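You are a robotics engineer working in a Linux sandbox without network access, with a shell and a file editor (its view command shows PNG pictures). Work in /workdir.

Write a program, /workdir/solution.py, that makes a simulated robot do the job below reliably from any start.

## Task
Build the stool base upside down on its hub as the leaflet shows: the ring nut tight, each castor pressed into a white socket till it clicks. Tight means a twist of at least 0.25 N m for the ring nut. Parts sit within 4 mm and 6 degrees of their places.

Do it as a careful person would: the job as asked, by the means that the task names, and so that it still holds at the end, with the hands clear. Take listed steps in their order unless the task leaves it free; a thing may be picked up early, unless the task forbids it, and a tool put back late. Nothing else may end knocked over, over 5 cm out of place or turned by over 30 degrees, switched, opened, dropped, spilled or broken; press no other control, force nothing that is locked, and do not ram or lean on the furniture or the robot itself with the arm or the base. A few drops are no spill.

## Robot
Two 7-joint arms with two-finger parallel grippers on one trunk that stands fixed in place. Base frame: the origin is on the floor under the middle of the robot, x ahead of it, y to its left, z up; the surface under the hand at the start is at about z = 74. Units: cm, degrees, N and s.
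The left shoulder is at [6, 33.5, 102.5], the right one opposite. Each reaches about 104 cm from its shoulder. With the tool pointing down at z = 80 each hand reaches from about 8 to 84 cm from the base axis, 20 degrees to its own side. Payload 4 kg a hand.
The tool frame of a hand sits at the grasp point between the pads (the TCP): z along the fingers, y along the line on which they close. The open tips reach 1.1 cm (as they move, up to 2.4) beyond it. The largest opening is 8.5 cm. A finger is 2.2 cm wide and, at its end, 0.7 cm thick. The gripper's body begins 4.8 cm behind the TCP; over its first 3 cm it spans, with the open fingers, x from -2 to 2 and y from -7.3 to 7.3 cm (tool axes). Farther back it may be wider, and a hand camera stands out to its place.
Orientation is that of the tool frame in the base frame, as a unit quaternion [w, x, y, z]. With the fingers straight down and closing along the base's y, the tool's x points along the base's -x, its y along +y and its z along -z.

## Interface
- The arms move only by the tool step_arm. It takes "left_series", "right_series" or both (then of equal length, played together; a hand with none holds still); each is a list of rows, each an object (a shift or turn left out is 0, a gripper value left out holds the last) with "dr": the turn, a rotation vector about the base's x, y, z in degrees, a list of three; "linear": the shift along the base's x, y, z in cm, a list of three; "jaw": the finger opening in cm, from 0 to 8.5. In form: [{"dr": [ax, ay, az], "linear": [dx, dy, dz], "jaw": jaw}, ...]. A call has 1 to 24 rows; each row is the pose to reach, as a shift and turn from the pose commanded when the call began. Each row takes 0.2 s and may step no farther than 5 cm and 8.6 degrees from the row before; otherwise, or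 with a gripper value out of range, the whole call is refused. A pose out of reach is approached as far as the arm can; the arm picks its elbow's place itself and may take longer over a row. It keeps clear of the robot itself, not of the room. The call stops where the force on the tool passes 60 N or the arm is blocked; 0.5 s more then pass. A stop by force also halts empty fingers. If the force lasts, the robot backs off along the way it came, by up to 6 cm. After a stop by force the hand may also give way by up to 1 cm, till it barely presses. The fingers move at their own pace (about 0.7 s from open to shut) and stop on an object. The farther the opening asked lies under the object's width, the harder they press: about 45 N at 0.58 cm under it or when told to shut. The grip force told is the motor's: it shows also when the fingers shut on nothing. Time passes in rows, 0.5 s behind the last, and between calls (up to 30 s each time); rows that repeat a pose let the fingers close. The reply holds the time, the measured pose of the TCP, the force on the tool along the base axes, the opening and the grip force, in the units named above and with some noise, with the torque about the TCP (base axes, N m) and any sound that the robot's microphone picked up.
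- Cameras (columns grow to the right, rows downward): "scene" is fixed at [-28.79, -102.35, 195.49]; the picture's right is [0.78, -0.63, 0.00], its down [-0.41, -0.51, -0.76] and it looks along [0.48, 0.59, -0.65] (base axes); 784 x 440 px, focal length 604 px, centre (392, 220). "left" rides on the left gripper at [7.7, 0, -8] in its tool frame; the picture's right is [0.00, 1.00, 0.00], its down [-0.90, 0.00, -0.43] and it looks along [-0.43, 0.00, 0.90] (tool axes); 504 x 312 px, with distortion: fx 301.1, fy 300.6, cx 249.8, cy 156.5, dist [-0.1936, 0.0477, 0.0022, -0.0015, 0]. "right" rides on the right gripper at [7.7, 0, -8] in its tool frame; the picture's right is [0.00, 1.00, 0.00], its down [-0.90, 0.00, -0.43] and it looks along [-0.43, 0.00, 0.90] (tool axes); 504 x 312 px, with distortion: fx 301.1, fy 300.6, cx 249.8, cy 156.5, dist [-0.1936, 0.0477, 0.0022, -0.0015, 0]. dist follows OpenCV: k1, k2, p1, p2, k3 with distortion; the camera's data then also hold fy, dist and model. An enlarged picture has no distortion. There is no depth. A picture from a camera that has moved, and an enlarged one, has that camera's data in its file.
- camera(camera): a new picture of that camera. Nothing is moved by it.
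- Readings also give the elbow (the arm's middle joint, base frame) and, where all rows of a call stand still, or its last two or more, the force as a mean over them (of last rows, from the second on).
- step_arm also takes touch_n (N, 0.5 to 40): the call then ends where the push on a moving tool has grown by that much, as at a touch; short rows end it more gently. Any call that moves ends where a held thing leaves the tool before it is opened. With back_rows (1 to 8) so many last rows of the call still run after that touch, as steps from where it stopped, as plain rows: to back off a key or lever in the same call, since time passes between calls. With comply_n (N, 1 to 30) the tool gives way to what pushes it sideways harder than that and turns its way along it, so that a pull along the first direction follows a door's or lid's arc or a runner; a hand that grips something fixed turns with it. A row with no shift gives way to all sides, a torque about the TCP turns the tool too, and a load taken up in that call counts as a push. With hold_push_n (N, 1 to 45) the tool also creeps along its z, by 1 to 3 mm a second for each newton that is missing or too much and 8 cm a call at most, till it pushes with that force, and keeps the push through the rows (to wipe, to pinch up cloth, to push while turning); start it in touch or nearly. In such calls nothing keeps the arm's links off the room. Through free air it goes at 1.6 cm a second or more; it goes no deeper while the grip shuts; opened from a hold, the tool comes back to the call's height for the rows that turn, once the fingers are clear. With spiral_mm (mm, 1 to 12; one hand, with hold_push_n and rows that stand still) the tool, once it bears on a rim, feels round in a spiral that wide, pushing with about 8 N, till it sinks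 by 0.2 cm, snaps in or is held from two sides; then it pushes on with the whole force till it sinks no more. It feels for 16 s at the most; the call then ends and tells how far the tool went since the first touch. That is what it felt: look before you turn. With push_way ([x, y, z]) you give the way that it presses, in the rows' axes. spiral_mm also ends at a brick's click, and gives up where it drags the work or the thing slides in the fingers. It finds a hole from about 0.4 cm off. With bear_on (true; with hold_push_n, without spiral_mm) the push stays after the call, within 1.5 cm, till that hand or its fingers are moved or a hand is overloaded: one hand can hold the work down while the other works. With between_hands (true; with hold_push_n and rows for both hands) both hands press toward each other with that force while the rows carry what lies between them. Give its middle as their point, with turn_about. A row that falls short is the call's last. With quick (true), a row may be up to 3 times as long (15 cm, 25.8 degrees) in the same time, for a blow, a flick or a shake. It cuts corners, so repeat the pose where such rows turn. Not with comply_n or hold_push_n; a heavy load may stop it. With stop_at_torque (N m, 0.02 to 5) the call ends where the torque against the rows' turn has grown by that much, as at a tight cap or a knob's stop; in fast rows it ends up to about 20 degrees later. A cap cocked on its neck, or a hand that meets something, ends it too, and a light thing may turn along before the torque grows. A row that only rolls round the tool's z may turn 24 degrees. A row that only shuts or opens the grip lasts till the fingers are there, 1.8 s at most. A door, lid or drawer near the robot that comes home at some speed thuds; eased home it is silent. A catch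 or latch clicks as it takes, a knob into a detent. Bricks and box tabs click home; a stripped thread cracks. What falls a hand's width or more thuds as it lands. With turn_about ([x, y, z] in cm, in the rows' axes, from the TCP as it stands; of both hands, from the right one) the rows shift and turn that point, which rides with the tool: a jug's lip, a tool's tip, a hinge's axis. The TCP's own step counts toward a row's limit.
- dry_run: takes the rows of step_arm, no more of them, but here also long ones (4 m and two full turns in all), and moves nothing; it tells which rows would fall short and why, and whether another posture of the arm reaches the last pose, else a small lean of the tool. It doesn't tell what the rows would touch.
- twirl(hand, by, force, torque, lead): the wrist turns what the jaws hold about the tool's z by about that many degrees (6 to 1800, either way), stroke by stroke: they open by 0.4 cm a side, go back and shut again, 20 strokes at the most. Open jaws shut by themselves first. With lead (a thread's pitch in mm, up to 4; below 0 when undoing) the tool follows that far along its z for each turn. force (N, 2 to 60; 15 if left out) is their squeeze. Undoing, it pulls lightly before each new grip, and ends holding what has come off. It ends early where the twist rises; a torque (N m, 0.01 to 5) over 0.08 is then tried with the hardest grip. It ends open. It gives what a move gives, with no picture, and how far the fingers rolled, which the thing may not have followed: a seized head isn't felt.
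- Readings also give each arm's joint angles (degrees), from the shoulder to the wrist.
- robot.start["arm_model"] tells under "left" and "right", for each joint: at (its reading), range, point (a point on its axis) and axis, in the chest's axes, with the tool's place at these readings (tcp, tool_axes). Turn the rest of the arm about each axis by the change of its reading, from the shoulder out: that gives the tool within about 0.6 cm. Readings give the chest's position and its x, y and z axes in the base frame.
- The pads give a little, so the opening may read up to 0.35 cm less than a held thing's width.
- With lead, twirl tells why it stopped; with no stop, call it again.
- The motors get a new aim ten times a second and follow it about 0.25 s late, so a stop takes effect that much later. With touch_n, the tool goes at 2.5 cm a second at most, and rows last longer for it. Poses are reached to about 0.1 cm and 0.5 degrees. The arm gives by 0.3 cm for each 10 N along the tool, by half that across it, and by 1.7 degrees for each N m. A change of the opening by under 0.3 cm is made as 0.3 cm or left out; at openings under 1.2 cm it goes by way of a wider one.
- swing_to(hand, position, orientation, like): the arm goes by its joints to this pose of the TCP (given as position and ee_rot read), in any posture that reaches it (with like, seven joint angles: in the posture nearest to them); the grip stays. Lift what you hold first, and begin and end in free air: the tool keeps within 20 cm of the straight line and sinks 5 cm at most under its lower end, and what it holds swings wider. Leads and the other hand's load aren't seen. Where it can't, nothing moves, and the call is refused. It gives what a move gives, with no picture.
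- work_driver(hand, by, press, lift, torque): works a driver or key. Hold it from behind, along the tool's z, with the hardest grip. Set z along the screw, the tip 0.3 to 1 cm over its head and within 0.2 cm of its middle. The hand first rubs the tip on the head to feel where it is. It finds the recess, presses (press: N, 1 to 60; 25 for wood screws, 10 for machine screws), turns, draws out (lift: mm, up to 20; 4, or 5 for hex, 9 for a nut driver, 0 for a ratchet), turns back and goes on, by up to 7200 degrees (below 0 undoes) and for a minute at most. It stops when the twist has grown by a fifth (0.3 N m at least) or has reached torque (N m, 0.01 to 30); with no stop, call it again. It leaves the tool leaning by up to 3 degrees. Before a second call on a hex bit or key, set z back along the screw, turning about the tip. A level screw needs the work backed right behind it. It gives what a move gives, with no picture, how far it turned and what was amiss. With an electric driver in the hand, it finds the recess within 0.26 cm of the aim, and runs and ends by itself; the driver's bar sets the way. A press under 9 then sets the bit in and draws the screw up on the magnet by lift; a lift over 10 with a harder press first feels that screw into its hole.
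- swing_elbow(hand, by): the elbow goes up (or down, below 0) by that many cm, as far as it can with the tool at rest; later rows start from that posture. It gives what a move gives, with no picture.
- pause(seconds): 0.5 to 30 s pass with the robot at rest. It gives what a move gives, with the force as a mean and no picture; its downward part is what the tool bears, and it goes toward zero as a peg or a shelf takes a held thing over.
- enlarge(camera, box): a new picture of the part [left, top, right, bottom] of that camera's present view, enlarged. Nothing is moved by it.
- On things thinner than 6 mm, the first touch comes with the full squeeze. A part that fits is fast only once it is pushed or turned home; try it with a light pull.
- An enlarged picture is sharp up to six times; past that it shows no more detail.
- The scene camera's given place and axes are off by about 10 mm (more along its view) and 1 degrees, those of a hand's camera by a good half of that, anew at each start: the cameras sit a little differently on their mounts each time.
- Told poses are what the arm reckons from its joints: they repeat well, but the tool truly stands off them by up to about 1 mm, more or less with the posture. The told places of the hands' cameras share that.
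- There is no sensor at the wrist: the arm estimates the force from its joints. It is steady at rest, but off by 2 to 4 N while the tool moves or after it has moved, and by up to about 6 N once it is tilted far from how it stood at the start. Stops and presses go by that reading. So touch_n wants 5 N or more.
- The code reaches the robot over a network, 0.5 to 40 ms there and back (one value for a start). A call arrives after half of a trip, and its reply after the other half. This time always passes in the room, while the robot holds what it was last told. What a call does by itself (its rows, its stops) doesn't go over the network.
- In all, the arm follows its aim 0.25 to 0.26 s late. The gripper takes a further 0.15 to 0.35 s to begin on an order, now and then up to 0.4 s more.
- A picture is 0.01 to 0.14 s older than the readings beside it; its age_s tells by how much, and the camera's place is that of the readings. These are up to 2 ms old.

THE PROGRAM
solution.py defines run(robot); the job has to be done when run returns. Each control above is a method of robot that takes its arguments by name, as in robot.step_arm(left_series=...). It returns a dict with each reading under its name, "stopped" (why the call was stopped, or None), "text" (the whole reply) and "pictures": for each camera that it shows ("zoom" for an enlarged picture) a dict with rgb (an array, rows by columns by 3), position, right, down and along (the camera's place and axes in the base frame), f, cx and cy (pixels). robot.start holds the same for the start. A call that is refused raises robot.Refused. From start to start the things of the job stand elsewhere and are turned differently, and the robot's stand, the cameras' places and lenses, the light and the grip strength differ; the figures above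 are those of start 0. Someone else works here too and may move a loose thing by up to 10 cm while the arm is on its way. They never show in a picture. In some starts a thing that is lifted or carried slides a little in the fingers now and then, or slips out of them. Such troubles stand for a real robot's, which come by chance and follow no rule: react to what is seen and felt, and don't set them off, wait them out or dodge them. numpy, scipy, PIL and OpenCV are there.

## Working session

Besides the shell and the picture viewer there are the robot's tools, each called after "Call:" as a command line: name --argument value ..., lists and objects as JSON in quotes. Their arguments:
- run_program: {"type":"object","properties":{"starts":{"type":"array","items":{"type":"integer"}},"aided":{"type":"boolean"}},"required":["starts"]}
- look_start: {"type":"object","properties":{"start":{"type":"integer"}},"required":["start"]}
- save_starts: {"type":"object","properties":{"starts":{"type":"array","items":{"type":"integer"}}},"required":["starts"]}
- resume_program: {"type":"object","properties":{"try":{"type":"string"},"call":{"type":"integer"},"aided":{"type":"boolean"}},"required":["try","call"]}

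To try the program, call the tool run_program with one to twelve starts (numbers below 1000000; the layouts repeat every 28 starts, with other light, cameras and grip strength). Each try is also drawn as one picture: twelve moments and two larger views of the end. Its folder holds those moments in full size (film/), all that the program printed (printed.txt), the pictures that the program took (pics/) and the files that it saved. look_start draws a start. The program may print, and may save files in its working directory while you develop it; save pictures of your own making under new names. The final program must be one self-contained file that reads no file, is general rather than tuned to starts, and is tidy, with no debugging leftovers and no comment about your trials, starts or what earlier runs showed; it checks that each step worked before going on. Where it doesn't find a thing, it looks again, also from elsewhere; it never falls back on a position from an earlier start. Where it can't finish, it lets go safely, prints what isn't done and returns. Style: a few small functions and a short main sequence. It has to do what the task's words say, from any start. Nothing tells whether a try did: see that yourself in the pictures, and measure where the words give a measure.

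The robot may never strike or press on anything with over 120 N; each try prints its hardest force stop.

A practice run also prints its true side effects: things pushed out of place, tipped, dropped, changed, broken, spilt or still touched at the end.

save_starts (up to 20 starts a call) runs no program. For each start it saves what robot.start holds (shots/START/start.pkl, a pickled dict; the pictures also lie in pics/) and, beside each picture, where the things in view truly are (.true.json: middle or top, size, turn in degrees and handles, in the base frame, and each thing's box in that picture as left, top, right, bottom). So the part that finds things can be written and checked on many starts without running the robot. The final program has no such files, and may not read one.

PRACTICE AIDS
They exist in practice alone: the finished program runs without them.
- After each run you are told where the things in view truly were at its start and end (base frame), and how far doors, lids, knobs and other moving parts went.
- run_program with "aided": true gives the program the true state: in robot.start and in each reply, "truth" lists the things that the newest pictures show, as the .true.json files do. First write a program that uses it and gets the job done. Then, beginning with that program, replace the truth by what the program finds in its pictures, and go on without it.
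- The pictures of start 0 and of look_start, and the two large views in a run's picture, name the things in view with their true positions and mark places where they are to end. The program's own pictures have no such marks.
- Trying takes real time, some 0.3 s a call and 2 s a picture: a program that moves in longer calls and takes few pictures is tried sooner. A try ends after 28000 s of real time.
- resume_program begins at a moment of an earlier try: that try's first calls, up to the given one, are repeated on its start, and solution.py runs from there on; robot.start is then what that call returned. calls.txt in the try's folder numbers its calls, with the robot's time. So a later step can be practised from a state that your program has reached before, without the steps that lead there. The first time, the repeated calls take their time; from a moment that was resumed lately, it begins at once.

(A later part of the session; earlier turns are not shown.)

Call:
run_program --starts '[63,68,70,71,72,73,75,76,78,80,81,83]' --aided true

```text
start 63: the program ran to its end; ended at 1639 s after 1130 calls; force stops 0; side effects: none; picture: runs/038_start63/film.png
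truly, at the start (base frame, cm): stool leg middle [50.2, 44.8, 77.8], turned 90.0 degrees; white socket middle [78.7, -19.2, 76.1], turned -83.0 degrees; stool leg middle [56.3, 44.8, 77.8], turned 90.0 degrees; white socket middle [71.5, -20.9, 76.1], turned -154.0 degrees; stool leg middle [62.4, 44.8, 77.8], turned 90.0 degrees; white socket middle [82.9, -23.7, 76.1], turned 156.0 degrees; stool leg middle [81.4, 35.4, 76.8], turned -106.0 degrees; white socket middle [82.1, -32.7, 76.1], turned 72.0 degrees; stool leg middle [68.8, 37.9, 76.8], turned 88.0 degrees; white socket middle [66.5, -42.2, 74.9], turned 110.0 degrees; clamp plate middle [54.5, -12.8, 75.4], turned -90.0 degrees; stool castor middle [53.8, -37.8, 76.0], turned -174.0 degrees; stool castor middle [63.5, -45.1, 76.0], turned 119.0 degrees; stool castor middle [58.8, -30.5, 78.4], turned 0.0 degrees; stool castor middle [63.4, -23.2, 76.9], turned 139.0 degrees; stool castor middle [66.4, -36.9, 77.2], turned 176.0 degrees
truly, at the end (base frame, cm): stool leg middle [71.4, 23.2, 78.4], turned 71.0 degrees; stool leg middle [58.1, 19.2, 78.4], turned 143.0 degrees; white socket middle [86.5, 11.7, 80.5], turned -58.0 degrees; stool leg middle [57.9, 5.3, 78.4], turned -145.0 degrees; white socket middle [52.1, 1.1, 80.5], turned -50.0 degrees; stool leg middle [79.2, 11.8, 78.4], turned -1.0 degrees; white socket middle [73.8, 30.0, 80.5], turned 171.0 degrees; stool leg middle [70.9, 0.7, 78.4], turned -73.0 degrees; white socket middle [52.4, 23.5, 80.5], turned -25.0 degrees; clamp plate middle [67.5, 12.1, 79.4], turned -2.0 degrees; stool castor middle [51.2, 23.3, 83.1], turned -171.0 degrees; stool castor middle [85.2, 11.7, 83.1], turned 179.0 degrees; stool castor middle [71.9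, -5.9, 83.1], turned 169.0 degrees; stool castor middle [73.1, 29.0, 83.1], turned -125.0 degrees; stool castor middle [51.1, 1.9, 83.1], turned 140.0 degrees; ring nut middle [67.5, 12.0, 80.9], turned -91.0 degrees
[99 198s 430] survey [67.47 12.08 79.  ] r[0.  0.  0.1] [1, 1, 5, 5, 5] drift [ 0.02 -0.04  0.01] [0.01 0.05 0.04]
[956 1327s] fit_castor: the right hand  in row 3 (right hand): the held thing left the tool; 
[978 1362s 2223] look_for castor [ 65.48 -36.88  93.05]
[1052 1520s 2420] look_for castor [58.56 -8.86 76.91]
[1122 1631s] The stool base is built.
[1125 1639s 2581] end [1, 1, 5, 5, 5] aside ccccc presses 6

start 68: the program ran to its end; ended at 1691 s after 1201 calls; force stops 0; side effects: none; picture: runs/038_start68/film.png
truly, at the start (base frame, cm): stool leg middle [50.2, 39.8, 77.8], turned 90.0 degrees; white socket middle [72.1, -16.2, 76.1], turned -12.0 degrees; stool leg middle [56.3, 39.8, 77.8], turned 90.0 degrees; white socket middle [84.2, -20.9, 76.1], turned 96.0 degrees; stool leg middle [62.4, 39.8, 77.8], turned 90.0 degrees; white socket middle [77.0, -16.1, 76.1], turned -108.0 degrees; stool leg middle [69.6, 30.4, 76.8], turned -103.0 degrees; white socket middle [66.9, -33.8, 76.1], turned 100.0 degrees; stool leg middle [82.2, 3.6, 76.8], turned -91.0 degrees; white socket middle [73.5, -33.4, 76.1], turned 134.0 degrees; clamp plate middle [50.8, -15.7, 75.4], turned 146.0 degrees; stool castor middle [50.5, -41.3, 76.0], turned 154.0 degrees; stool castor middle [45.1, -29.3, 76.0], turned 111.0 degrees; stool castor middle [79.0, -38.9, 76.6], turned -104.0 degrees; stool castor middle [60.5, -25.9, 76.9], turned -29.0 degrees; stool castor middle [60.7, -41.1, 77.1], turned 68.0 degrees
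truly, at the end (base frame, cm): stool leg middle [58.1, 14.1, 78.4], turned 142.0 degrees; white socket middle [73.6, 25.0, 80.5], turned -78.0 degrees; stool leg middle [57.9, 0.2, 78.4], turned -145.0 degrees; stool leg middle [71.3, 18.2, 78.4], turned 71.0 degrees; stool leg middle [71.1, -4.2, 78.4], turned -72.0 degrees; white socket middle [52.0, -3.8, 80.5], turned -37.0 degrees; stool leg middle [79.3, 6.9, 78.4], turned -1.0 degrees; white socket middle [73.3, -11.0, 80.5], turned -176.0 degrees; clamp plate middle [67.4, 7.0, 79.4], turned 35.0 degrees; stool castor middle [51.8, -5.0, 83.1], turned -98.0 degrees; stool castor middle [85.3, 6.5, 83.1], turned -167.0 degrees; stool castor middle [72.6, 25.7, 83.1], turned 144.0 degrees; stool castor middle [51.4, 17.8, 83.1], turned -144.0 degrees; stool castor middle [72.9, -9.9, 83.1], turned 108.0 degrees; ring nut middle [67.5, 7.0, 80.9], turned -97.0 degrees
[100 196s 421] survey [67.53  7.04 78.93] r[0.  0.  0.2] [1, 1, 5, 5, 5] drift [-0.   -0.09  0.06] [-0.04  0.06 -0.03]
[497 722s] fit_socket: the socket wasn't caught
[557 804s] fit_socket: the socket can't be brought to its place as it is held
[895 1237s] fit_castor: the fingers met something over the castor
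[1195 1685s] The stool base is built.
[1198 1691s 2564] end [1, 1, 5, 5, 5] aside ccc presses 6

start 70: the program ran to its end; ended at 1540 s after 1091 calls; force stops 0; side effects: none; picture: runs/038_start70/film.png
truly, at the start (base frame, cm): stool leg middle [46.6, 39.5, 76.3], turned 65.0 degrees; white socket middle [77.5, -19.4, 76.1], turned -171.0 degrees; stool leg middle [56.3, 44.8, 77.8], turned 90.0 degrees; white socket middle [77.3, -15.0, 76.1], turned -26.0 degrees; stool leg middle [62.4, 44.8, 77.8], turned 90.0 degrees; white socket middle [80.4, -24.9, 76.1], turned 143.0 degrees; stool leg middle [68.5, 44.8, 77.8], turned 90.0 degrees; white socket middle [49.8, -45.6, 74.9], turned 98.0 degrees; stool leg middle [83.8, 42.7, 76.8], turned 56.0 degrees; white socket middle [53.3, -38.4, 75.2], turned 7.0 degrees; clamp plate middle [51.3, -16.0, 75.4], turned 57.0 degrees; stool castor middle [47.3, -35.2, 76.0], turned 168.0 degrees; stool castor middle [63.1, 0.7, 76.9], turned 28.0 degrees; stool castor middle [76.8, -34.5, 76.4], turned -53.0 degrees; stool castor middle [66.3, -23.7, 76.9], turned 177.0 degrees; stool castor middle [57.1, -38.5, 76.1], turned 134.0 degrees
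truly, at the end (base frame, cm): stool leg middle [71.0, 0.7, 78.4], turned -73.0 degrees; white socket middle [73.8, 30.0, 80.5], turned -132.0 degrees; stool leg middle [58.0, 19.1, 78.4], turned 142.0 degrees; stool leg middle [57.8, 5.2, 78.4], turned -146.0 degrees; white socket middle [52.4, 23.5, 80.5], turned -131.0 degrees; stool leg middle [71.3, 23.2, 78.4], turned 70.0 degrees; white socket middle [51.9, 1.2, 80.5], turned 20.0 degrees; stool leg middle [79.3, 11.9, 78.4], turned -1.0 degrees; clamp plate middle [67.4, 12.0, 79.4], turned -174.0 degrees; stool castor middle [50.7, 1.0, 83.1], turned -174.0 degrees; stool castor middle [52.6, 22.3, 83.1], turned -79.0 degrees; stool castor middle [72.9, -7.3, 83.1], turned -101.0 degrees; stool castor middle [85.6, 10.9, 83.1], turned -136.0 degrees; stool castor middle [72.7, 30.6, 83.1], turned 149.0 degrees; ring nut middle [67.5, 12.0, 80.9], turned -9.0 degrees
[101 196s 344] survey [67.52 11.98 78.97] r[0.  0.  0.1] [1, 1, 5, 5, 5] drift [ 0.02 -0.06  0.02] [-0.02  0.09  0.02]
[698 970s 1557] look_for socket [ 49.77 -45.48  75.45]
[1082 1528s] The stool base is built.
[1085 1540s 2375] end [1, 1, 5, 5, 5] aside sccc presses 5

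start 71: the program ran to its end; ended at 1531 s after 1161 calls; force stops 0; side effects: none; picture: runs/038_start71/film.png
truly, at the start (base frame, cm): stool leg middle [46.6, 23.7, 76.5], turned 118.0 degrees; white socket middle [67.0, -38.3, 76.1], turned -118.0 degrees; stool leg middle [56.3, 24.8, 77.8], turned 90.0 degrees; white socket middle [65.4, -44.6, 76.1], turned -155.0 degrees; stool leg middle [62.4, 24.8, 77.8], turned 90.0 degrees; white socket middle [77.8, -43.0, 76.1], turned -30.0 degrees; stool leg middle [68.5, 24.8, 77.8], turned 90.0 degrees; white socket middle [56.1, -23.0, 76.1], turned -137.0 degrees; stool leg middle [84.7, 14.2, 76.8], turned 58.0 degrees; white socket middle [52.6, -57.2, 75.2], turned -84.0 degrees; clamp plate middle [54.5, -32.8, 75.4], turned -90.0 degrees; stool castor middle [78.5, -54.8, 76.2], turned -96.0 degrees; stool castor middle [55.3, -46.9, 77.0], turned 81.0 degrees; stool castor middle [58.7, -55.2, 76.0], turned -165.0 degrees; stool castor middle [58.8, -43.2, 78.4], turned 0.0 degrees; stool castor middle [45.2, -22.5, 76.1], turned -129.0 degrees
truly, at the end (base frame, cm): stool leg middle [71.2, -19.2, 78.4], turned -72.0 degrees; white socket middle [86.5, -8.0, 80.5], turned -99.0 degrees; stool leg middle [79.3, -7.9, 78.4], turned -1.0 degrees; white socket middle [52.3, 3.2, 80.5], turned -4.0 degrees; stool leg middle [58.0, -14.7, 78.4], turned -145.0 degrees; white socket middle [73.4, -26.0, 80.5], turned 16.0 degrees; stool leg middle [58.1, -1.1, 78.4], turned 144.0 degrees; white socket middle [73.5, 10.1, 80.5], turned -80.0 degrees; stool leg middle [71.2, 3.2, 78.4], turned 71.0 degrees; white socket middle [52.1, -18.8, 80.5], turned 120.0 degrees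; clamp plate middle [67.6, -7.9, 79.4], turned -88.0 degrees; stool castor middle [72.7, -25.0, 83.1], turned 122.0 degrees; stool castor middle [50.9, -19.3, 83.1], turned -159.0 degrees; stool castor middle [53.0, 4.2, 83.1], turned 53.0 degrees; stool castor middle [86.8, -9.2, 83.1], turned -76.0 degrees; stool castor middle [73.5, 8.9, 83.1], turned -92.0 degrees
[100 177s 339] survey [67.45 -8.03 79.03] r[0.  0.  0.1] [1, 1, 5, 5, 5] drift [ 0.   -0.03  0.03] [0.07 0.08 0.04]
[343 431s] fit_leg: the leg can't be made out in the fingers
[585 795s 1375] lower socket r 0.85 [ 1.4 -0.1 -1.3]
[771 986s] fit_socket: the socket wasn't caught
[1155 1524s] The stool base is built.
[1159 1531s 2369] end [1, 1, 5, 5, 5] aside ccc presses 5

start 72: the program ran to its end; ended at 1418 s after 1074 calls; force stops 0; side effects: none; picture: runs/038_start72/film.png
truly, at the start (base frame, cm): stool leg middle [50.2, 44.8, 77.8], turned 90.0 degrees; white socket middle [77.8, -18.2, 76.1], turned 159.0 degrees; stool leg middle [56.3, 44.8, 77.8], turned 90.0 degrees; white socket middle [74.8, -24.3, 76.1], turned -78.0 degrees; stool leg middle [62.4, 44.8, 77.8], turned 90.0 degrees; white socket middle [68.6, -24.5, 76.1], turned -150.0 degrees; stool leg middle [68.5, 44.8, 77.8], turned 90.0 degrees; white socket middle [71.1, -30.9, 76.1], turned -126.0 degrees; stool leg middle [81.8, 45.7, 77.8], turned 127.0 degrees; white socket middle [64.9, -5.6, 76.1], turned -108.0 degrees; clamp plate middle [51.1, -11.9, 75.4], turned 143.0 degrees; stool castor middle [58.8, -41.9, 77.3], turned -104.0 degrees; stool castor middle [51.2, -37.5, 76.0], turned -146.0 degrees; stool castor middle [58.6, -27.3, 76.9], turned -15.0 degrees; stool castor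 middle [65.2, -14.2, 76.9], turned -62.0 degrees; stool castor middle [70.3, -36.6, 76.0], turned -160.0 degrees
truly, at the end (base frame, cm): stool leg middle [71.3, 23.2, 78.4], turned 71.0 degrees; white socket middle [73.7, 30.0, 80.5], turned -69.0 degrees; stool leg middle [57.8, 5.3, 78.4], turned -145.0 degrees; white socket middle [51.9, 1.2, 80.5], turned -4.0 degrees; stool leg middle [70.9, 0.9, 78.4], turned -73.0 degrees; stool leg middle [58.1, 19.1, 78.4], turned 143.0 degrees; stool leg middle [79.3, 11.8, 78.4], turned -1.0 degrees; white socket middle [86.5, 11.7, 80.5], turned -36.0 degrees; clamp plate middle [67.5, 12.0, 79.4], turned 97.0 degrees; stool castor middle [52.0, 22.4, 83.1], turned -111.0 degrees; stool castor middle [73.1, -7.2, 83.1], turned -87.0 degrees; stool castor middle [53.1, 1.0, 83.1], turned -8.0 degrees; stool castor middle [73.1, 29.0, 83.1], turned -123.0 degrees; stool castor middle [85.4, 11.1, 83.1], turned -151.0 degrees; ring nut middle [67.5, 12.1, 80.9], turned 79.0 degrees
[100 192s 375] survey [67.43 12.05 79.02] r[0.  0.  0.1] [1, 1, 5, 5, 5] drift [ 0.01 -0.07  0.03] [0.12 0.04 0.03]
[337 426s] fit_leg: the leg can't be made out in the fingers
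[1064 1406s] The stool base is built.
[1067 1418s 2276] end [1, 1, 5, 5, 5] aside ccc presses 5

start 73: the program ran to its end; ended at 1630 s after 1137 calls; force stops 0; side effects: none; picture: runs/038_start73/film.png
truly, at the start (base frame, cm): stool leg middle [46.9, 35.8, 76.5], turned -106.0 degrees; white socket middle [84.2, -11.4, 76.1], turned -41.0 degrees; stool leg middle [56.3, 44.8, 77.8], turned 90.0 degrees; white socket middle [79.9, -24.7, 76.1], turned 85.0 degrees; stool leg middle [62.4, 44.8, 77.8], turned 90.0 degrees; white socket middle [69.8, -22.7, 76.1], turned -121.0 degrees; stool leg middle [68.5, 44.8, 77.8], turned 90.0 degrees; white socket middle [80.9, -31.0, 76.1], turned 59.0 degrees; stool leg middle [83.7, 27.0, 76.8], turned -99.0 degrees; white socket middle [66.1, -27.8, 76.1], turned -131.0 degrees; clamp plate middle [54.5, -12.8, 75.4], turned -90.0 degrees; stool castor middle [50.5, -37.8, 76.0], turned 87.0 degrees; stool castor middle [50.1, -27.5, 76.9], turned -18.0 degrees; stool castor middle [64.1, -2.7, 76.9], turned -56.0 degrees; stool castor middle [60.1, -26.3, 77.0], turned 78.0 degrees; stool castor middle [58.6, -43.7, 77.2], turned -109.0 degrees
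truly, at the end (base frame, cm): stool leg middle [70.9, 0.7, 78.4], turned -73.0 degrees; white socket middle [52.3, 23.5, 80.5], turned 10.0 degrees; stool leg middle [58.0, 5.3, 78.4], turned -145.0 degrees; white socket middle [73.8, 29.9, 80.5], turned 175.0 degrees; stool leg middle [58.1, 19.2, 78.4], turned 143.0 degrees; white socket middle [86.5, 12.0, 80.5], turned -3.0 degrees; stool leg middle [71.4, 23.1, 78.4], turned 71.0 degrees; white socket middle [73.1, -6.1, 80.5], turned 90.0 degrees; stool leg middle [79.2, 12.0, 78.4], turned 0.0 degrees; white socket middle [52.1, 1.1, 80.5], turned 71.0 degrees; clamp plate middle [67.5, 12.1, 79.4], turned -177.0 degrees; stool castor middle [85.5, 11.2, 83.1], turned -138.0 degrees; stool castor middle [74.2, -6.4, 83.1], turned -13.0 degrees; stool castor middle [51.4, 2.1, 83.1], turned 127.0 degrees; stool castor middle [72.8, 30.6, 83.1], turned 144.0 degrees; stool castor middle [52.2, 24.7, 83.1], turned 97.0 degrees
[99 194s 397] survey [67.47 11.97 79.03] r[0.  0.  0.2] [1, 1, 5, 5, 5] drift [-0.05 -0.05 -0.01] [0.12 0.11 0.08]
[116 223s] fit_leg: the left arm's swing  (left hand): the held thing left the tool; 
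[137 264s 497] look_for leg [69.77 20.32 93.11]
[217 378s 700] look_for leg [56.31 44.77 77.93]
[1128 1622s] The stool base is built.
[1131 1630s 2510] end [1, 1, 5, 5, 5] aside ccc presses 5

start 75: the program ran to its end; ended at 1289 s after 970 calls; force stops 0; side effects: none; picture: runs/038_start75/film.png
truly, at the start (base frame, cm): stool leg middle [50.2, 44.8, 77.8], turned 90.0 degrees; white socket middle [81.3, -11.9, 76.1], turned 53.0 degrees; stool leg middle [56.3, 44.8, 77.8], turned 90.0 degrees; white socket middle [69.3, -21.7, 76.1], turned -130.0 degrees; stool leg middle [62.4, 44.8, 77.8], turned 90.0 degrees; white socket middle [63.8, -23.5, 76.1], turned 137.0 degrees; stool leg middle [68.5, 44.8, 77.8], turned 90.0 degrees; white socket middle [72.4, -38.0, 75.2], turned -154.0 degrees; stool leg middle [82.1, 35.9, 76.8], turned 118.0 degrees; white socket middle [81.5, -36.9, 75.2], turned -90.0 degrees; clamp plate middle [51.8, -13.7, 75.4], turned -102.0 degrees; stool castor middle [58.2, -0.6, 76.9], turned 17.0 degrees; stool castor middle [45.8, -31.8, 76.4], turned -149.0 degrees; stool castor middle [55.5, -39.3, 76.0], turned 29.0 degrees; stool castor middle [58.8, -23.2, 78.4], turned 0.0 degrees; stool castor middle [70.4, -28.7, 76.9], turned -117.0 degrees
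truly, at the end (base frame, cm): stool leg middle [71.3, 23.1, 78.4], turned 70.0 degrees; stool leg middle [57.9, 5.3, 78.4], turned -145.0 degrees; white socket middle [73.7, 29.9, 80.5], turned -33.0 degrees; stool leg middle [71.0, 0.7, 78.4], turned -73.0 degrees; white socket middle [52.4, 23.4, 80.5], turned 74.0 degrees; stool leg middle [58.1, 19.0, 78.4], turned 143.0 degrees; white socket middle [73.1, -6.2, 80.5], turned -113.0 degrees; stool leg middle [79.3, 12.0, 78.4], turned -1.0 degrees; white socket middle [52.0, 1.1, 80.5], turned 68.0 degrees; clamp plate middle [67.5, 12.1, 79.4], turned 166.0 degrees; stool castor middle [85.6, 11.1, 83.1], turned -138.0 degrees; stool castor middle [52.3, 22.1, 83.1], turned -93.0 degrees; stool castor middle [71.9, -6.2, 83.1], turned -176.0 degrees; stool castor middle [74.7, 30.6, 83.1], turned 32.0 degrees; stool castor middle [52.7, 0.1, 83.1], turned -60.0 degrees; ring nut middle [67.5, 12.0, 80.9], turned -68.0 degrees
[99 196s 400] survey [67.51 12.04 78.92] r[ 0.   0.  -0.1] [1, 1, 5, 5, 5] drift [ 0.03 -0.1   0.14] [ 0.04  0.03 -0.07]
[961 1273s] The stool base is built.
[965 1289s 2080] end [1, 1, 5, 5, 5] aside c presses 5

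start 76: the program ran to its end; ended at 3601 s after 2659 calls; force stops 0; side effects: star leg5 is still touched; picture: runs/038_start76/film.png
truly, at the start (base frame, cm): stool leg middle [50.2, 44.8, 77.8], turned 90.0 degrees; white socket middle [64.0, -19.4, 76.1], turned 87.0 degrees; stool leg middle [56.3, 44.8, 77.8], turned 90.0 degrees; white socket middle [78.6, -25.2, 76.1], turned -135.0 degrees; stool leg middle [62.4, 44.8, 77.8], turned 90.0 degrees; white socket middle [77.6, -18.6, 76.1], turned 118.0 degrees; stool leg middle [68.5, 44.8, 77.8], turned 90.0 degrees; white socket middle [62.0, -35.9, 75.2], turned -153.0 degrees; stool leg middle [82.0, 40.8, 76.8], turned 0.0 degrees; white socket middle [66.9, -3.6, 76.1], turned 7.0 degrees; clamp plate middle [54.5, -12.8, 75.4], turned -90.0 degrees; stool castor middle [45.4, -22.8, 76.0], turned -84.0 degrees; stool castor middle [53.9, -37.5, 76.0], turned 172.0 degrees; stool castor middle [79.9, -36.1, 76.1], turned -77.0 degrees; stool castor middle [68.2, -24.5, 76.9], turned 91.0 degrees; stool castor middle [52.6, -27.4, 77.5], turned -110.0 degrees
truly, at the end (base frame, cm): stool leg middle [58.0, 18.9, 78.4], turned 144.0 degrees; white socket middle [64.0, -19.4, 76.1], turned 87.0 degrees; stool leg middle [58.0, 5.1, 78.4], turned -144.0 degrees; white socket middle [78.6, -25.2, 76.1], turned -135.0 degrees; stool leg middle [79.3, 12.0, 78.4], turned 0.0 degrees; white socket middle [77.6, -18.6, 76.1], turned 118.0 degrees; stool leg middle [71.1, 23.3, 78.4], turned 72.0 degrees; white socket middle [62.0, -35.9, 75.2], turned -153.0 degrees; stool leg middle [58.4, 33.1, 91.4], turned -30.0 degrees; white socket middle [66.9, -3.6, 76.1],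 turned 7.0 degrees; clamp plate middle [54.5, -12.8, 75.4], turned -90.0 degrees; stool castor middle [45.4, -22.8, 76.0], turned -84.0 degrees; stool castor middle [53.9, -37.5, 76.0], turned 172.0 degrees; stool castor middle [79.9, -36.1, 76.1], turned -77.0 degrees; stool castor middle [68.2, -24.5, 76.9], turned 91.0 degrees; stool castor middle [52.6, -27.4, 77.5], turned -110.0 degrees
[101 200s 409] survey [67.55 12.04 79.11] r[0.  0.  0.2] [1, 1, 5, 4, 5] drift [-0.   -0.12  0.1 ] [-0.07  0.16  0.01]
[666 815s] fit_leg: no leg could be picked up
[1039 1339s] fit_leg: no leg could be picked up
[1412 1871s] fit_leg: no leg could be picked up
[1789 2401s] fit_leg: no leg could be picked up
[2170 2932s] fit_leg: no leg could be picked up
[2542 3435s] fit_leg: no leg could be picked up
[2657 3601s] run:1842 run:1745 persist:1729 fit_leg:1671 _dfetch:1819 fetch:1545 <genexpr>:1545 g:1803 set_aside:1527 put_down:1474 go:1154 travel:1057 reach:984 move:974 step:962 _dcall:1769 KeyboardInterrupt('cap')
[2657 3601s 4936] end [0, 0, 4, 0, 0] aside llllllllllllllllllllllllllllllllllllllllllllllllllllllllllllll presses None

start 78: the program ran to its end; ended at 1305 s after 1013 calls; force stops 0; side effects: none; picture: runs/038_start78/film.png
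truly, at the start (base frame, cm): stool leg middle [50.2, 44.8, 77.8], turned 90.0 degrees; white socket middle [73.5, -24.6, 76.1], turned -16.0 degrees; stool leg middle [56.3, 44.8, 77.8], turned 90.0 degrees; white socket middle [80.5, -17.2, 76.1], turned -34.0 degrees; stool leg middle [62.4, 44.8, 77.8], turned 90.0 degrees; white socket middle [69.4, -23.3, 76.1], turned -178.0 degrees; stool leg middle [71.3, 41.0, 76.8], turned 109.0 degrees; white socket middle [59.0, -1.8, 76.1], turned -50.0 degrees; stool leg middle [83.1, 44.7, 76.8], turned -64.0 degrees; white socket middle [64.5, -38.6, 75.2], turned -57.0 degrees; clamp plate middle [54.5, -12.8, 75.4], turned -90.0 degrees; stool castor middle [66.8, -44.6, 75.3], turned 42.0 degrees; stool castor middle [49.0, -34.2, 76.5], turned -72.0 degrees; stool castor middle [81.8, -29.6, 76.9], turned -63.0 degrees; stool castor middle [66.6, -18.5, 76.9], turned 162.0 degrees; stool castor middle [68.8, -39.6, 75.8], turned 105.0 degrees
truly, at the end (base frame, cm): stool leg middle [58.1, 19.2, 78.4], turned 143.0 degrees; white socket middle [52.0, 1.2, 80.5], turned 35.0 degrees; stool leg middle [57.9, 5.4, 78.4], turned -145.0 degrees; stool leg middle [70.9, 0.8, 78.4], turned -72.0 degrees; white socket middle [73.1, -6.1, 80.5], turned -152.0 degrees; stool leg middle [71.4, 23.2, 78.4], turned 71.0 degrees; white socket middle [86.5, 11.7, 80.5], turned -15.0 degrees; stool leg middle [79.3, 11.8, 78.4], turned -1.0 degrees; white socket middle [52.3, 23.6, 80.5], turned 12.0 degrees; clamp plate middle [67.5, 12.0, 79.4], turned 118.0 degrees; stool castor middle [74.8, 30.5, 83.1], turned 27.0 degrees; stool castor middle [51.1, 1.9, 83.1], turned 144.0 degrees; stool castor middle [52.8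, 22.4, 83.1], turned -65.0 degrees; stool castor middle [72.2, -5.3, 83.1], turned 141.0 degrees; stool castor middle [87.5, 12.3, 83.1], turned 30.0 degrees; ring nut middle [67.5, 12.0, 80.9], turned 80.0 degrees
[101 192s 347] survey [67.53 12.03 79.04] r[0.  0.  0.2] [1, 1, 5, 5, 5] drift [-0.02 -0.15  0.04] [0.11 0.07 0.02]
[1003 1294s] The stool base is built.
[1006 1305s 2146] end [1, 1, 5, 5, 5] aside cc presses 5

start 80: the program ran to its end; ended at 1980 s after 1185 calls; force stops 0; side effects: none; picture: runs/038_start80/film.png
truly, at the start (base frame, cm): stool leg middle [49.0, 43.1, 77.8], turned 84.0 degrees; white socket middle [83.1, -19.9, 76.1], turned -11.0 degrees; stool leg middle [56.3, 44.8, 77.8], turned 90.0 degrees; white socket middle [67.3, -21.9, 76.1], turned 91.0 degrees; stool leg middle [62.4, 44.8, 77.8], turned 90.0 degrees; white socket middle [73.2, -22.1, 76.1], turned -90.0 degrees; stool leg middle [74.8, 34.2, 76.8], turned 2.0 degrees; white socket middle [75.1, -37.7, 75.2], turned 61.0 degrees; stool leg middle [80.5, 43.2, 76.8], turned 27.0 degrees; white socket middle [76.1, -32.2, 76.1], turned 111.0 degrees; clamp plate middle [51.2, -12.1, 75.4], turned -90.0 degrees; stool castor middle [45.6, -21.9, 76.5], turned 97.0 degrees; stool castor middle [59.9, 1.3, 76.9], turned -79.0 degrees; stool castor middle [65.8, -26.6, 76.9], turned 134.0 degrees; stool castor middle [66.9, -15.0, 76.9], turned 120.0 degrees; stool castor middle [50.5, -35.1, 76.1], turned -9.0 degrees
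truly, at the end (base frame, cm): stool leg middle [58.1, 19.1, 78.4], turned 143.0 degrees; white socket middle [84.8, -19.2, 75.8], turned 26.0 degrees; stool leg middle [57.9, 5.2, 78.4], turned -146.0 degrees; white socket middle [67.3, -21.3, 76.1], turned 84.0 degrees; stool leg middle [71.0, 0.7, 78.4], turned -73.0 degrees; white socket middle [73.2, -22.1, 76.1], turned -66.0 degrees; stool leg middle [71.4, 23.1, 78.4], turned 71.0 degrees; white socket middle [91.4, 22.2, 74.9], turned -57.0 degrees; stool leg middle [79.4, 11.8, 78.4], turned -1.0 degrees; white socket middle [80.0, -34.5, 74.9], turned -13.0 degrees; clamp plate middle [67.6, 11.9, 79.4], turned -15.0 degrees; stool castor middle [45.6, -21.9, 76.5], turned 97.0 degrees; stool castor middle [53.8, 11.9, 76.9], turned 174.0 degrees; stool castor middle [56.6, -12.1, 76.9], turned -178.0 degrees; stool castor middle [66.9, -15.0, 76.9], turned 120.0 degrees; stool castor middle [50.5, -35.1, 76.1], turned -9.0 degrees
[101 198s 442] survey [67.4  11.98 79.65] r[0.  0.  0.2] [1, 1, 5, 4, 5] drift [ 0.1  -0.31  0.08] [0.05 0.44 0.31]
[457 608s] lay_plate: the plate wasn't caught
[495 686s] lay_plate: the plate wasn't caught
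[533 761s] lay_plate: the plate wasn't caught
[571 825s] lay_plate: the plate wasn't caught
[609 888s] lay_plate: the plate wasn't caught
[793 1248s] fit_socket: the socket has slipped out
[822 1301s 1898] look_for socket [85.43 11.02 86.59]
[839 1337s] fit_socket: the socket wasn't caught
[880 1410s] fit_socket: the socket wasn't caught
[918 1479s] fit_socket: the socket wasn't caught
[956 1549s] fit_socket: the socket wasn't caught
[994 1623s] fit_socket: the socket wasn't caught
[1033 1706s] fit_socket: the socket wasn't caught
[1071 1776s] fit_socket: the socket wasn't caught
[1109 1846s] fit_socket: the socket wasn't caught
[1177 1959s] fit_socket: the socket wasn't caught
[1177 1959s] Gave up, as fit_socket failed time and again. Not fitted: 5 x socket, 5 x castor.
[1183 1980s 2648] end [1, 1, 5, 0, 0] aside cclc presses None

start 81: the program ran to its end; ended at 1589 s after 1127 calls; force stops 0; side effects: none; picture: runs/038_start81/film.png
truly, at the start (base frame, cm): stool leg middle [50.2, 44.8, 77.8], turned 90.0 degrees; white socket middle [78.4, -13.3, 76.1], turned -118.0 degrees; stool leg middle [56.3, 44.8, 77.8], turned 90.0 degrees; white socket middle [62.1, -10.9, 76.1], turned 87.0 degrees; stool leg middle [62.4, 44.8, 77.8], turned 90.0 degrees; white socket middle [81.2, -18.2, 76.1], turned 84.0 degrees; stool leg middle [71.6, 42.6, 77.8], turned 75.0 degrees; white socket middle [68.6, -35.1, 74.9], turned 175.0 degrees; stool leg middle [84.3, 37.8, 76.8], turned 48.0 degrees; white socket middle [52.2, -36.6, 75.2], turned 157.0 degrees; clamp plate middle [54.5, -12.8, 75.4], turned -90.0 degrees; stool castor middle [75.5, -33.8, 76.7], turned -90.0 degrees; stool castor middle [58.9, -4.0, 76.9], turned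 121.0 degrees; stool castor middle [60.1, -35.4, 76.0], turned 180.0 degrees; stool castor middle [58.8, -23.2, 78.4], turned 0.0 degrees; stool castor middle [64.9, -26.0, 76.9], turned -27.0 degrees
truly, at the end (base frame, cm): stool leg middle [58.1, 19.1, 78.4], turned 143.0 degrees; white socket middle [73.7, 29.9, 80.5], turned 4.0 degrees; stool leg middle [57.8, 5.1, 78.4], turned -144.0 degrees; white socket middle [86.3, 11.7, 80.5], turned 173.0 degrees; stool leg middle [70.9, 0.9, 78.4], turned -73.0 degrees; white socket middle [52.0, 0.8, 80.5], turned -147.0 degrees; stool leg middle [71.3, 23.1, 78.4], turned 71.0 degrees; stool leg middle [79.1, 11.9, 78.4], turned -1.0 degrees; white socket middle [73.0, -6.0, 80.5], turned 95.0 degrees; clamp plate middle [67.4, 12.0, 79.4], turned -20.0 degrees; stool castor middle [73.2, 28.8, 83.1], turned -108.0 degrees; stool castor middle [72.0, -5.2, 83.1], turned 139.0 degrees; stool castor middle [52.9, 22.4, 83.1], turned -66.0 degrees; stool castor middle [87.3, 12.3, 83.1], turned 31.0 degrees; stool castor middle [50.9, 1.4, 83.1], turned 156.0 degrees; ring nut middle [67.4, 12.0, 80.9], turned 14.0 degrees
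[101 198s 424] survey [67.43 11.99 79.03] r[0.  0.  0.1] [1, 1, 5, 5, 5] drift [0.03 0.01 0.04] [ 0.   -0.09 -0.08]
[696 968s 1613] look_for socket [ 68.68 -34.89  75.46]
[1056 1488s] fit_castor: the right arm's swing  (right hand): the held thing left the tool; 
[1078 1530s 2396] look_for castor [ 53.   -11.71  93.22]
[1117 1579s] The stool base is built.
[1121 1589s 2483] end [1, 1, 5, 5, 5] aside cccc presses 5

start 83: the program ran to its end; ended at 1989 s after 1287 calls; force stops 0; side effects: none; picture: runs/038_start83/film.png
truly, at the start (base frame, cm): stool leg middle [50.2, 39.8, 77.8], turned 90.0 degrees; white socket middle [69.1, -29.7, 76.1], turned 60.0 degrees; stool leg middle [56.3, 39.8, 77.8], turned 90.0 degrees; white socket middle [80.2, -29.3, 76.1], turned -38.0 degrees; stool leg middle [62.4, 39.8, 77.8], turned 90.0 degrees; white socket middle [74.1, -25.8, 76.1], turned -46.0 degrees; stool leg middle [68.5, 39.8, 77.8], turned 90.0 degrees; white socket middle [62.6, -42.9, 75.2], turned -84.0 degrees; stool leg middle [81.9, -5.7, 76.8], turned -115.0 degrees; white socket middle [66.9, -42.0, 75.2], turned 11.0 degrees; clamp plate middle [51.4, -21.5, 75.4], turned -77.0 degrees; stool castor middle [49.9, -40.5, 77.3], turned 136.0 degrees; stool castor middle [65.0, -4.4, 76.9], turned -77.0 degrees; stool castor middle [48.5, -51.6, 75.3], turned 146.0 degrees; stool castor middle [63.3, -20.2, 77.0], turned 85.0 degrees; stool castor middle [72.2, -42.1, 76.0], turned 93.0 degrees
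truly, at the end (base frame, cm): stool leg middle [57.8, 0.2, 78.4], turned -145.0 degrees; stool leg middle [71.3, 18.1, 78.4], turned 71.0 degrees; white socket middle [86.6, 6.7, 80.5], turned 13.0 degrees; stool leg middle [79.3, 6.8, 78.4], turned -1.0 degrees; white socket middle [51.9, -3.8, 80.5], turned 31.0 degrees; stool leg middle [58.2, 14.0, 78.4], turned 143.0 degrees; stool leg middle [71.0, -4.3, 78.4], turned -73.0 degrees; clamp plate middle [67.5, 7.0, 79.4], turned 81.0 degrees; stool castor middle [52.0, 17.2, 83.1], turned -111.0 degrees; stool castor middle [72.3, -12.1, 83.1], turned -132.0 degrees; stool castor middle [52.4, -5.0, 83.1], turned -68.0 degrees; stool castor middle [72.6, 25.3, 83.1], turned 160.0 degrees; stool castor middle [85.7, 5.8, 83.1], turned -134.0 degrees; ring nut middle [67.5, 7.0, 80.9], turned 20.0 degrees
[101 200s 409] survey [67.54  7.07 79.03] r[0.  0.  0.2] [1, 1, 5, 4, 5] drift [ 0.03 -0.06 -0.02] [-0.02  0.24  0.05]
[270 373s] fit_leg: the leg wasn't caught
[1009 1450s 2215] look_for castor [67.54  7.07 79.03]
[1211 1886s 2669] look_for castor [51.6  24.6  77.72]
[1279 1978s] The stool base is built.
[1282 1989s 2814] end [1, 1, 5, 5, 5] aside cccc presses 5
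```

```bash
cd /workdir; ls; wc -l src/*.py; cd dev; cat lg.sh
```

```text
build.sh
dev
dumpraw.py
mont.py
pics
raw
runs
shots
solution.py
src
src_021
src_025
src_026
src_029
src_031
src_036
start0
v
  213 src/10_geom.py
  123 src/20_parts.py
   42 src/30_arm.py
  111 src/35_kinds.py
  267 src/40_view.py
  171 src/45_find.py
  161 src/50_hand.py
  509 src/60_bench.py
  157 src/70_job.py
 1754 total
~17:00: edits after 031 (src_031 = before): skew side/underside leg grips, relay first + relay to free place, uncover() castors, with_stem in look_round, forget on empty grip. Leg MC 239/240. TO DO: test 23, 26, 21 aided; all layouts again; final unaided 10 on untried numbers. solution.py may be a dev build!
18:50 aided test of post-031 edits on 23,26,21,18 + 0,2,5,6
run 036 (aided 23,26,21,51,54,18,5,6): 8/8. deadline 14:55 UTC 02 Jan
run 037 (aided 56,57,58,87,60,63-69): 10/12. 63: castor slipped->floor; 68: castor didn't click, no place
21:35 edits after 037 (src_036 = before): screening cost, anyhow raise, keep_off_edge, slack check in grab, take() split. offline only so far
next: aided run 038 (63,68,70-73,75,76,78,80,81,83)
# lg.sh run from to : condensed log
awk -v a=$2 -v b=$3 '{n=substr($1,2)+0} n>=a && n<=b' /workdir/runs/$1*/log.txt | sed -e "s/'linear': //; s/'dr': //; s/stopped in row/ROW/; s/: the force on the tool changed.*got/ touch/; s/ [0-9]*\] / /; s/step_ //; s/  */ /g" | cut -c1-${4:-230}
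```

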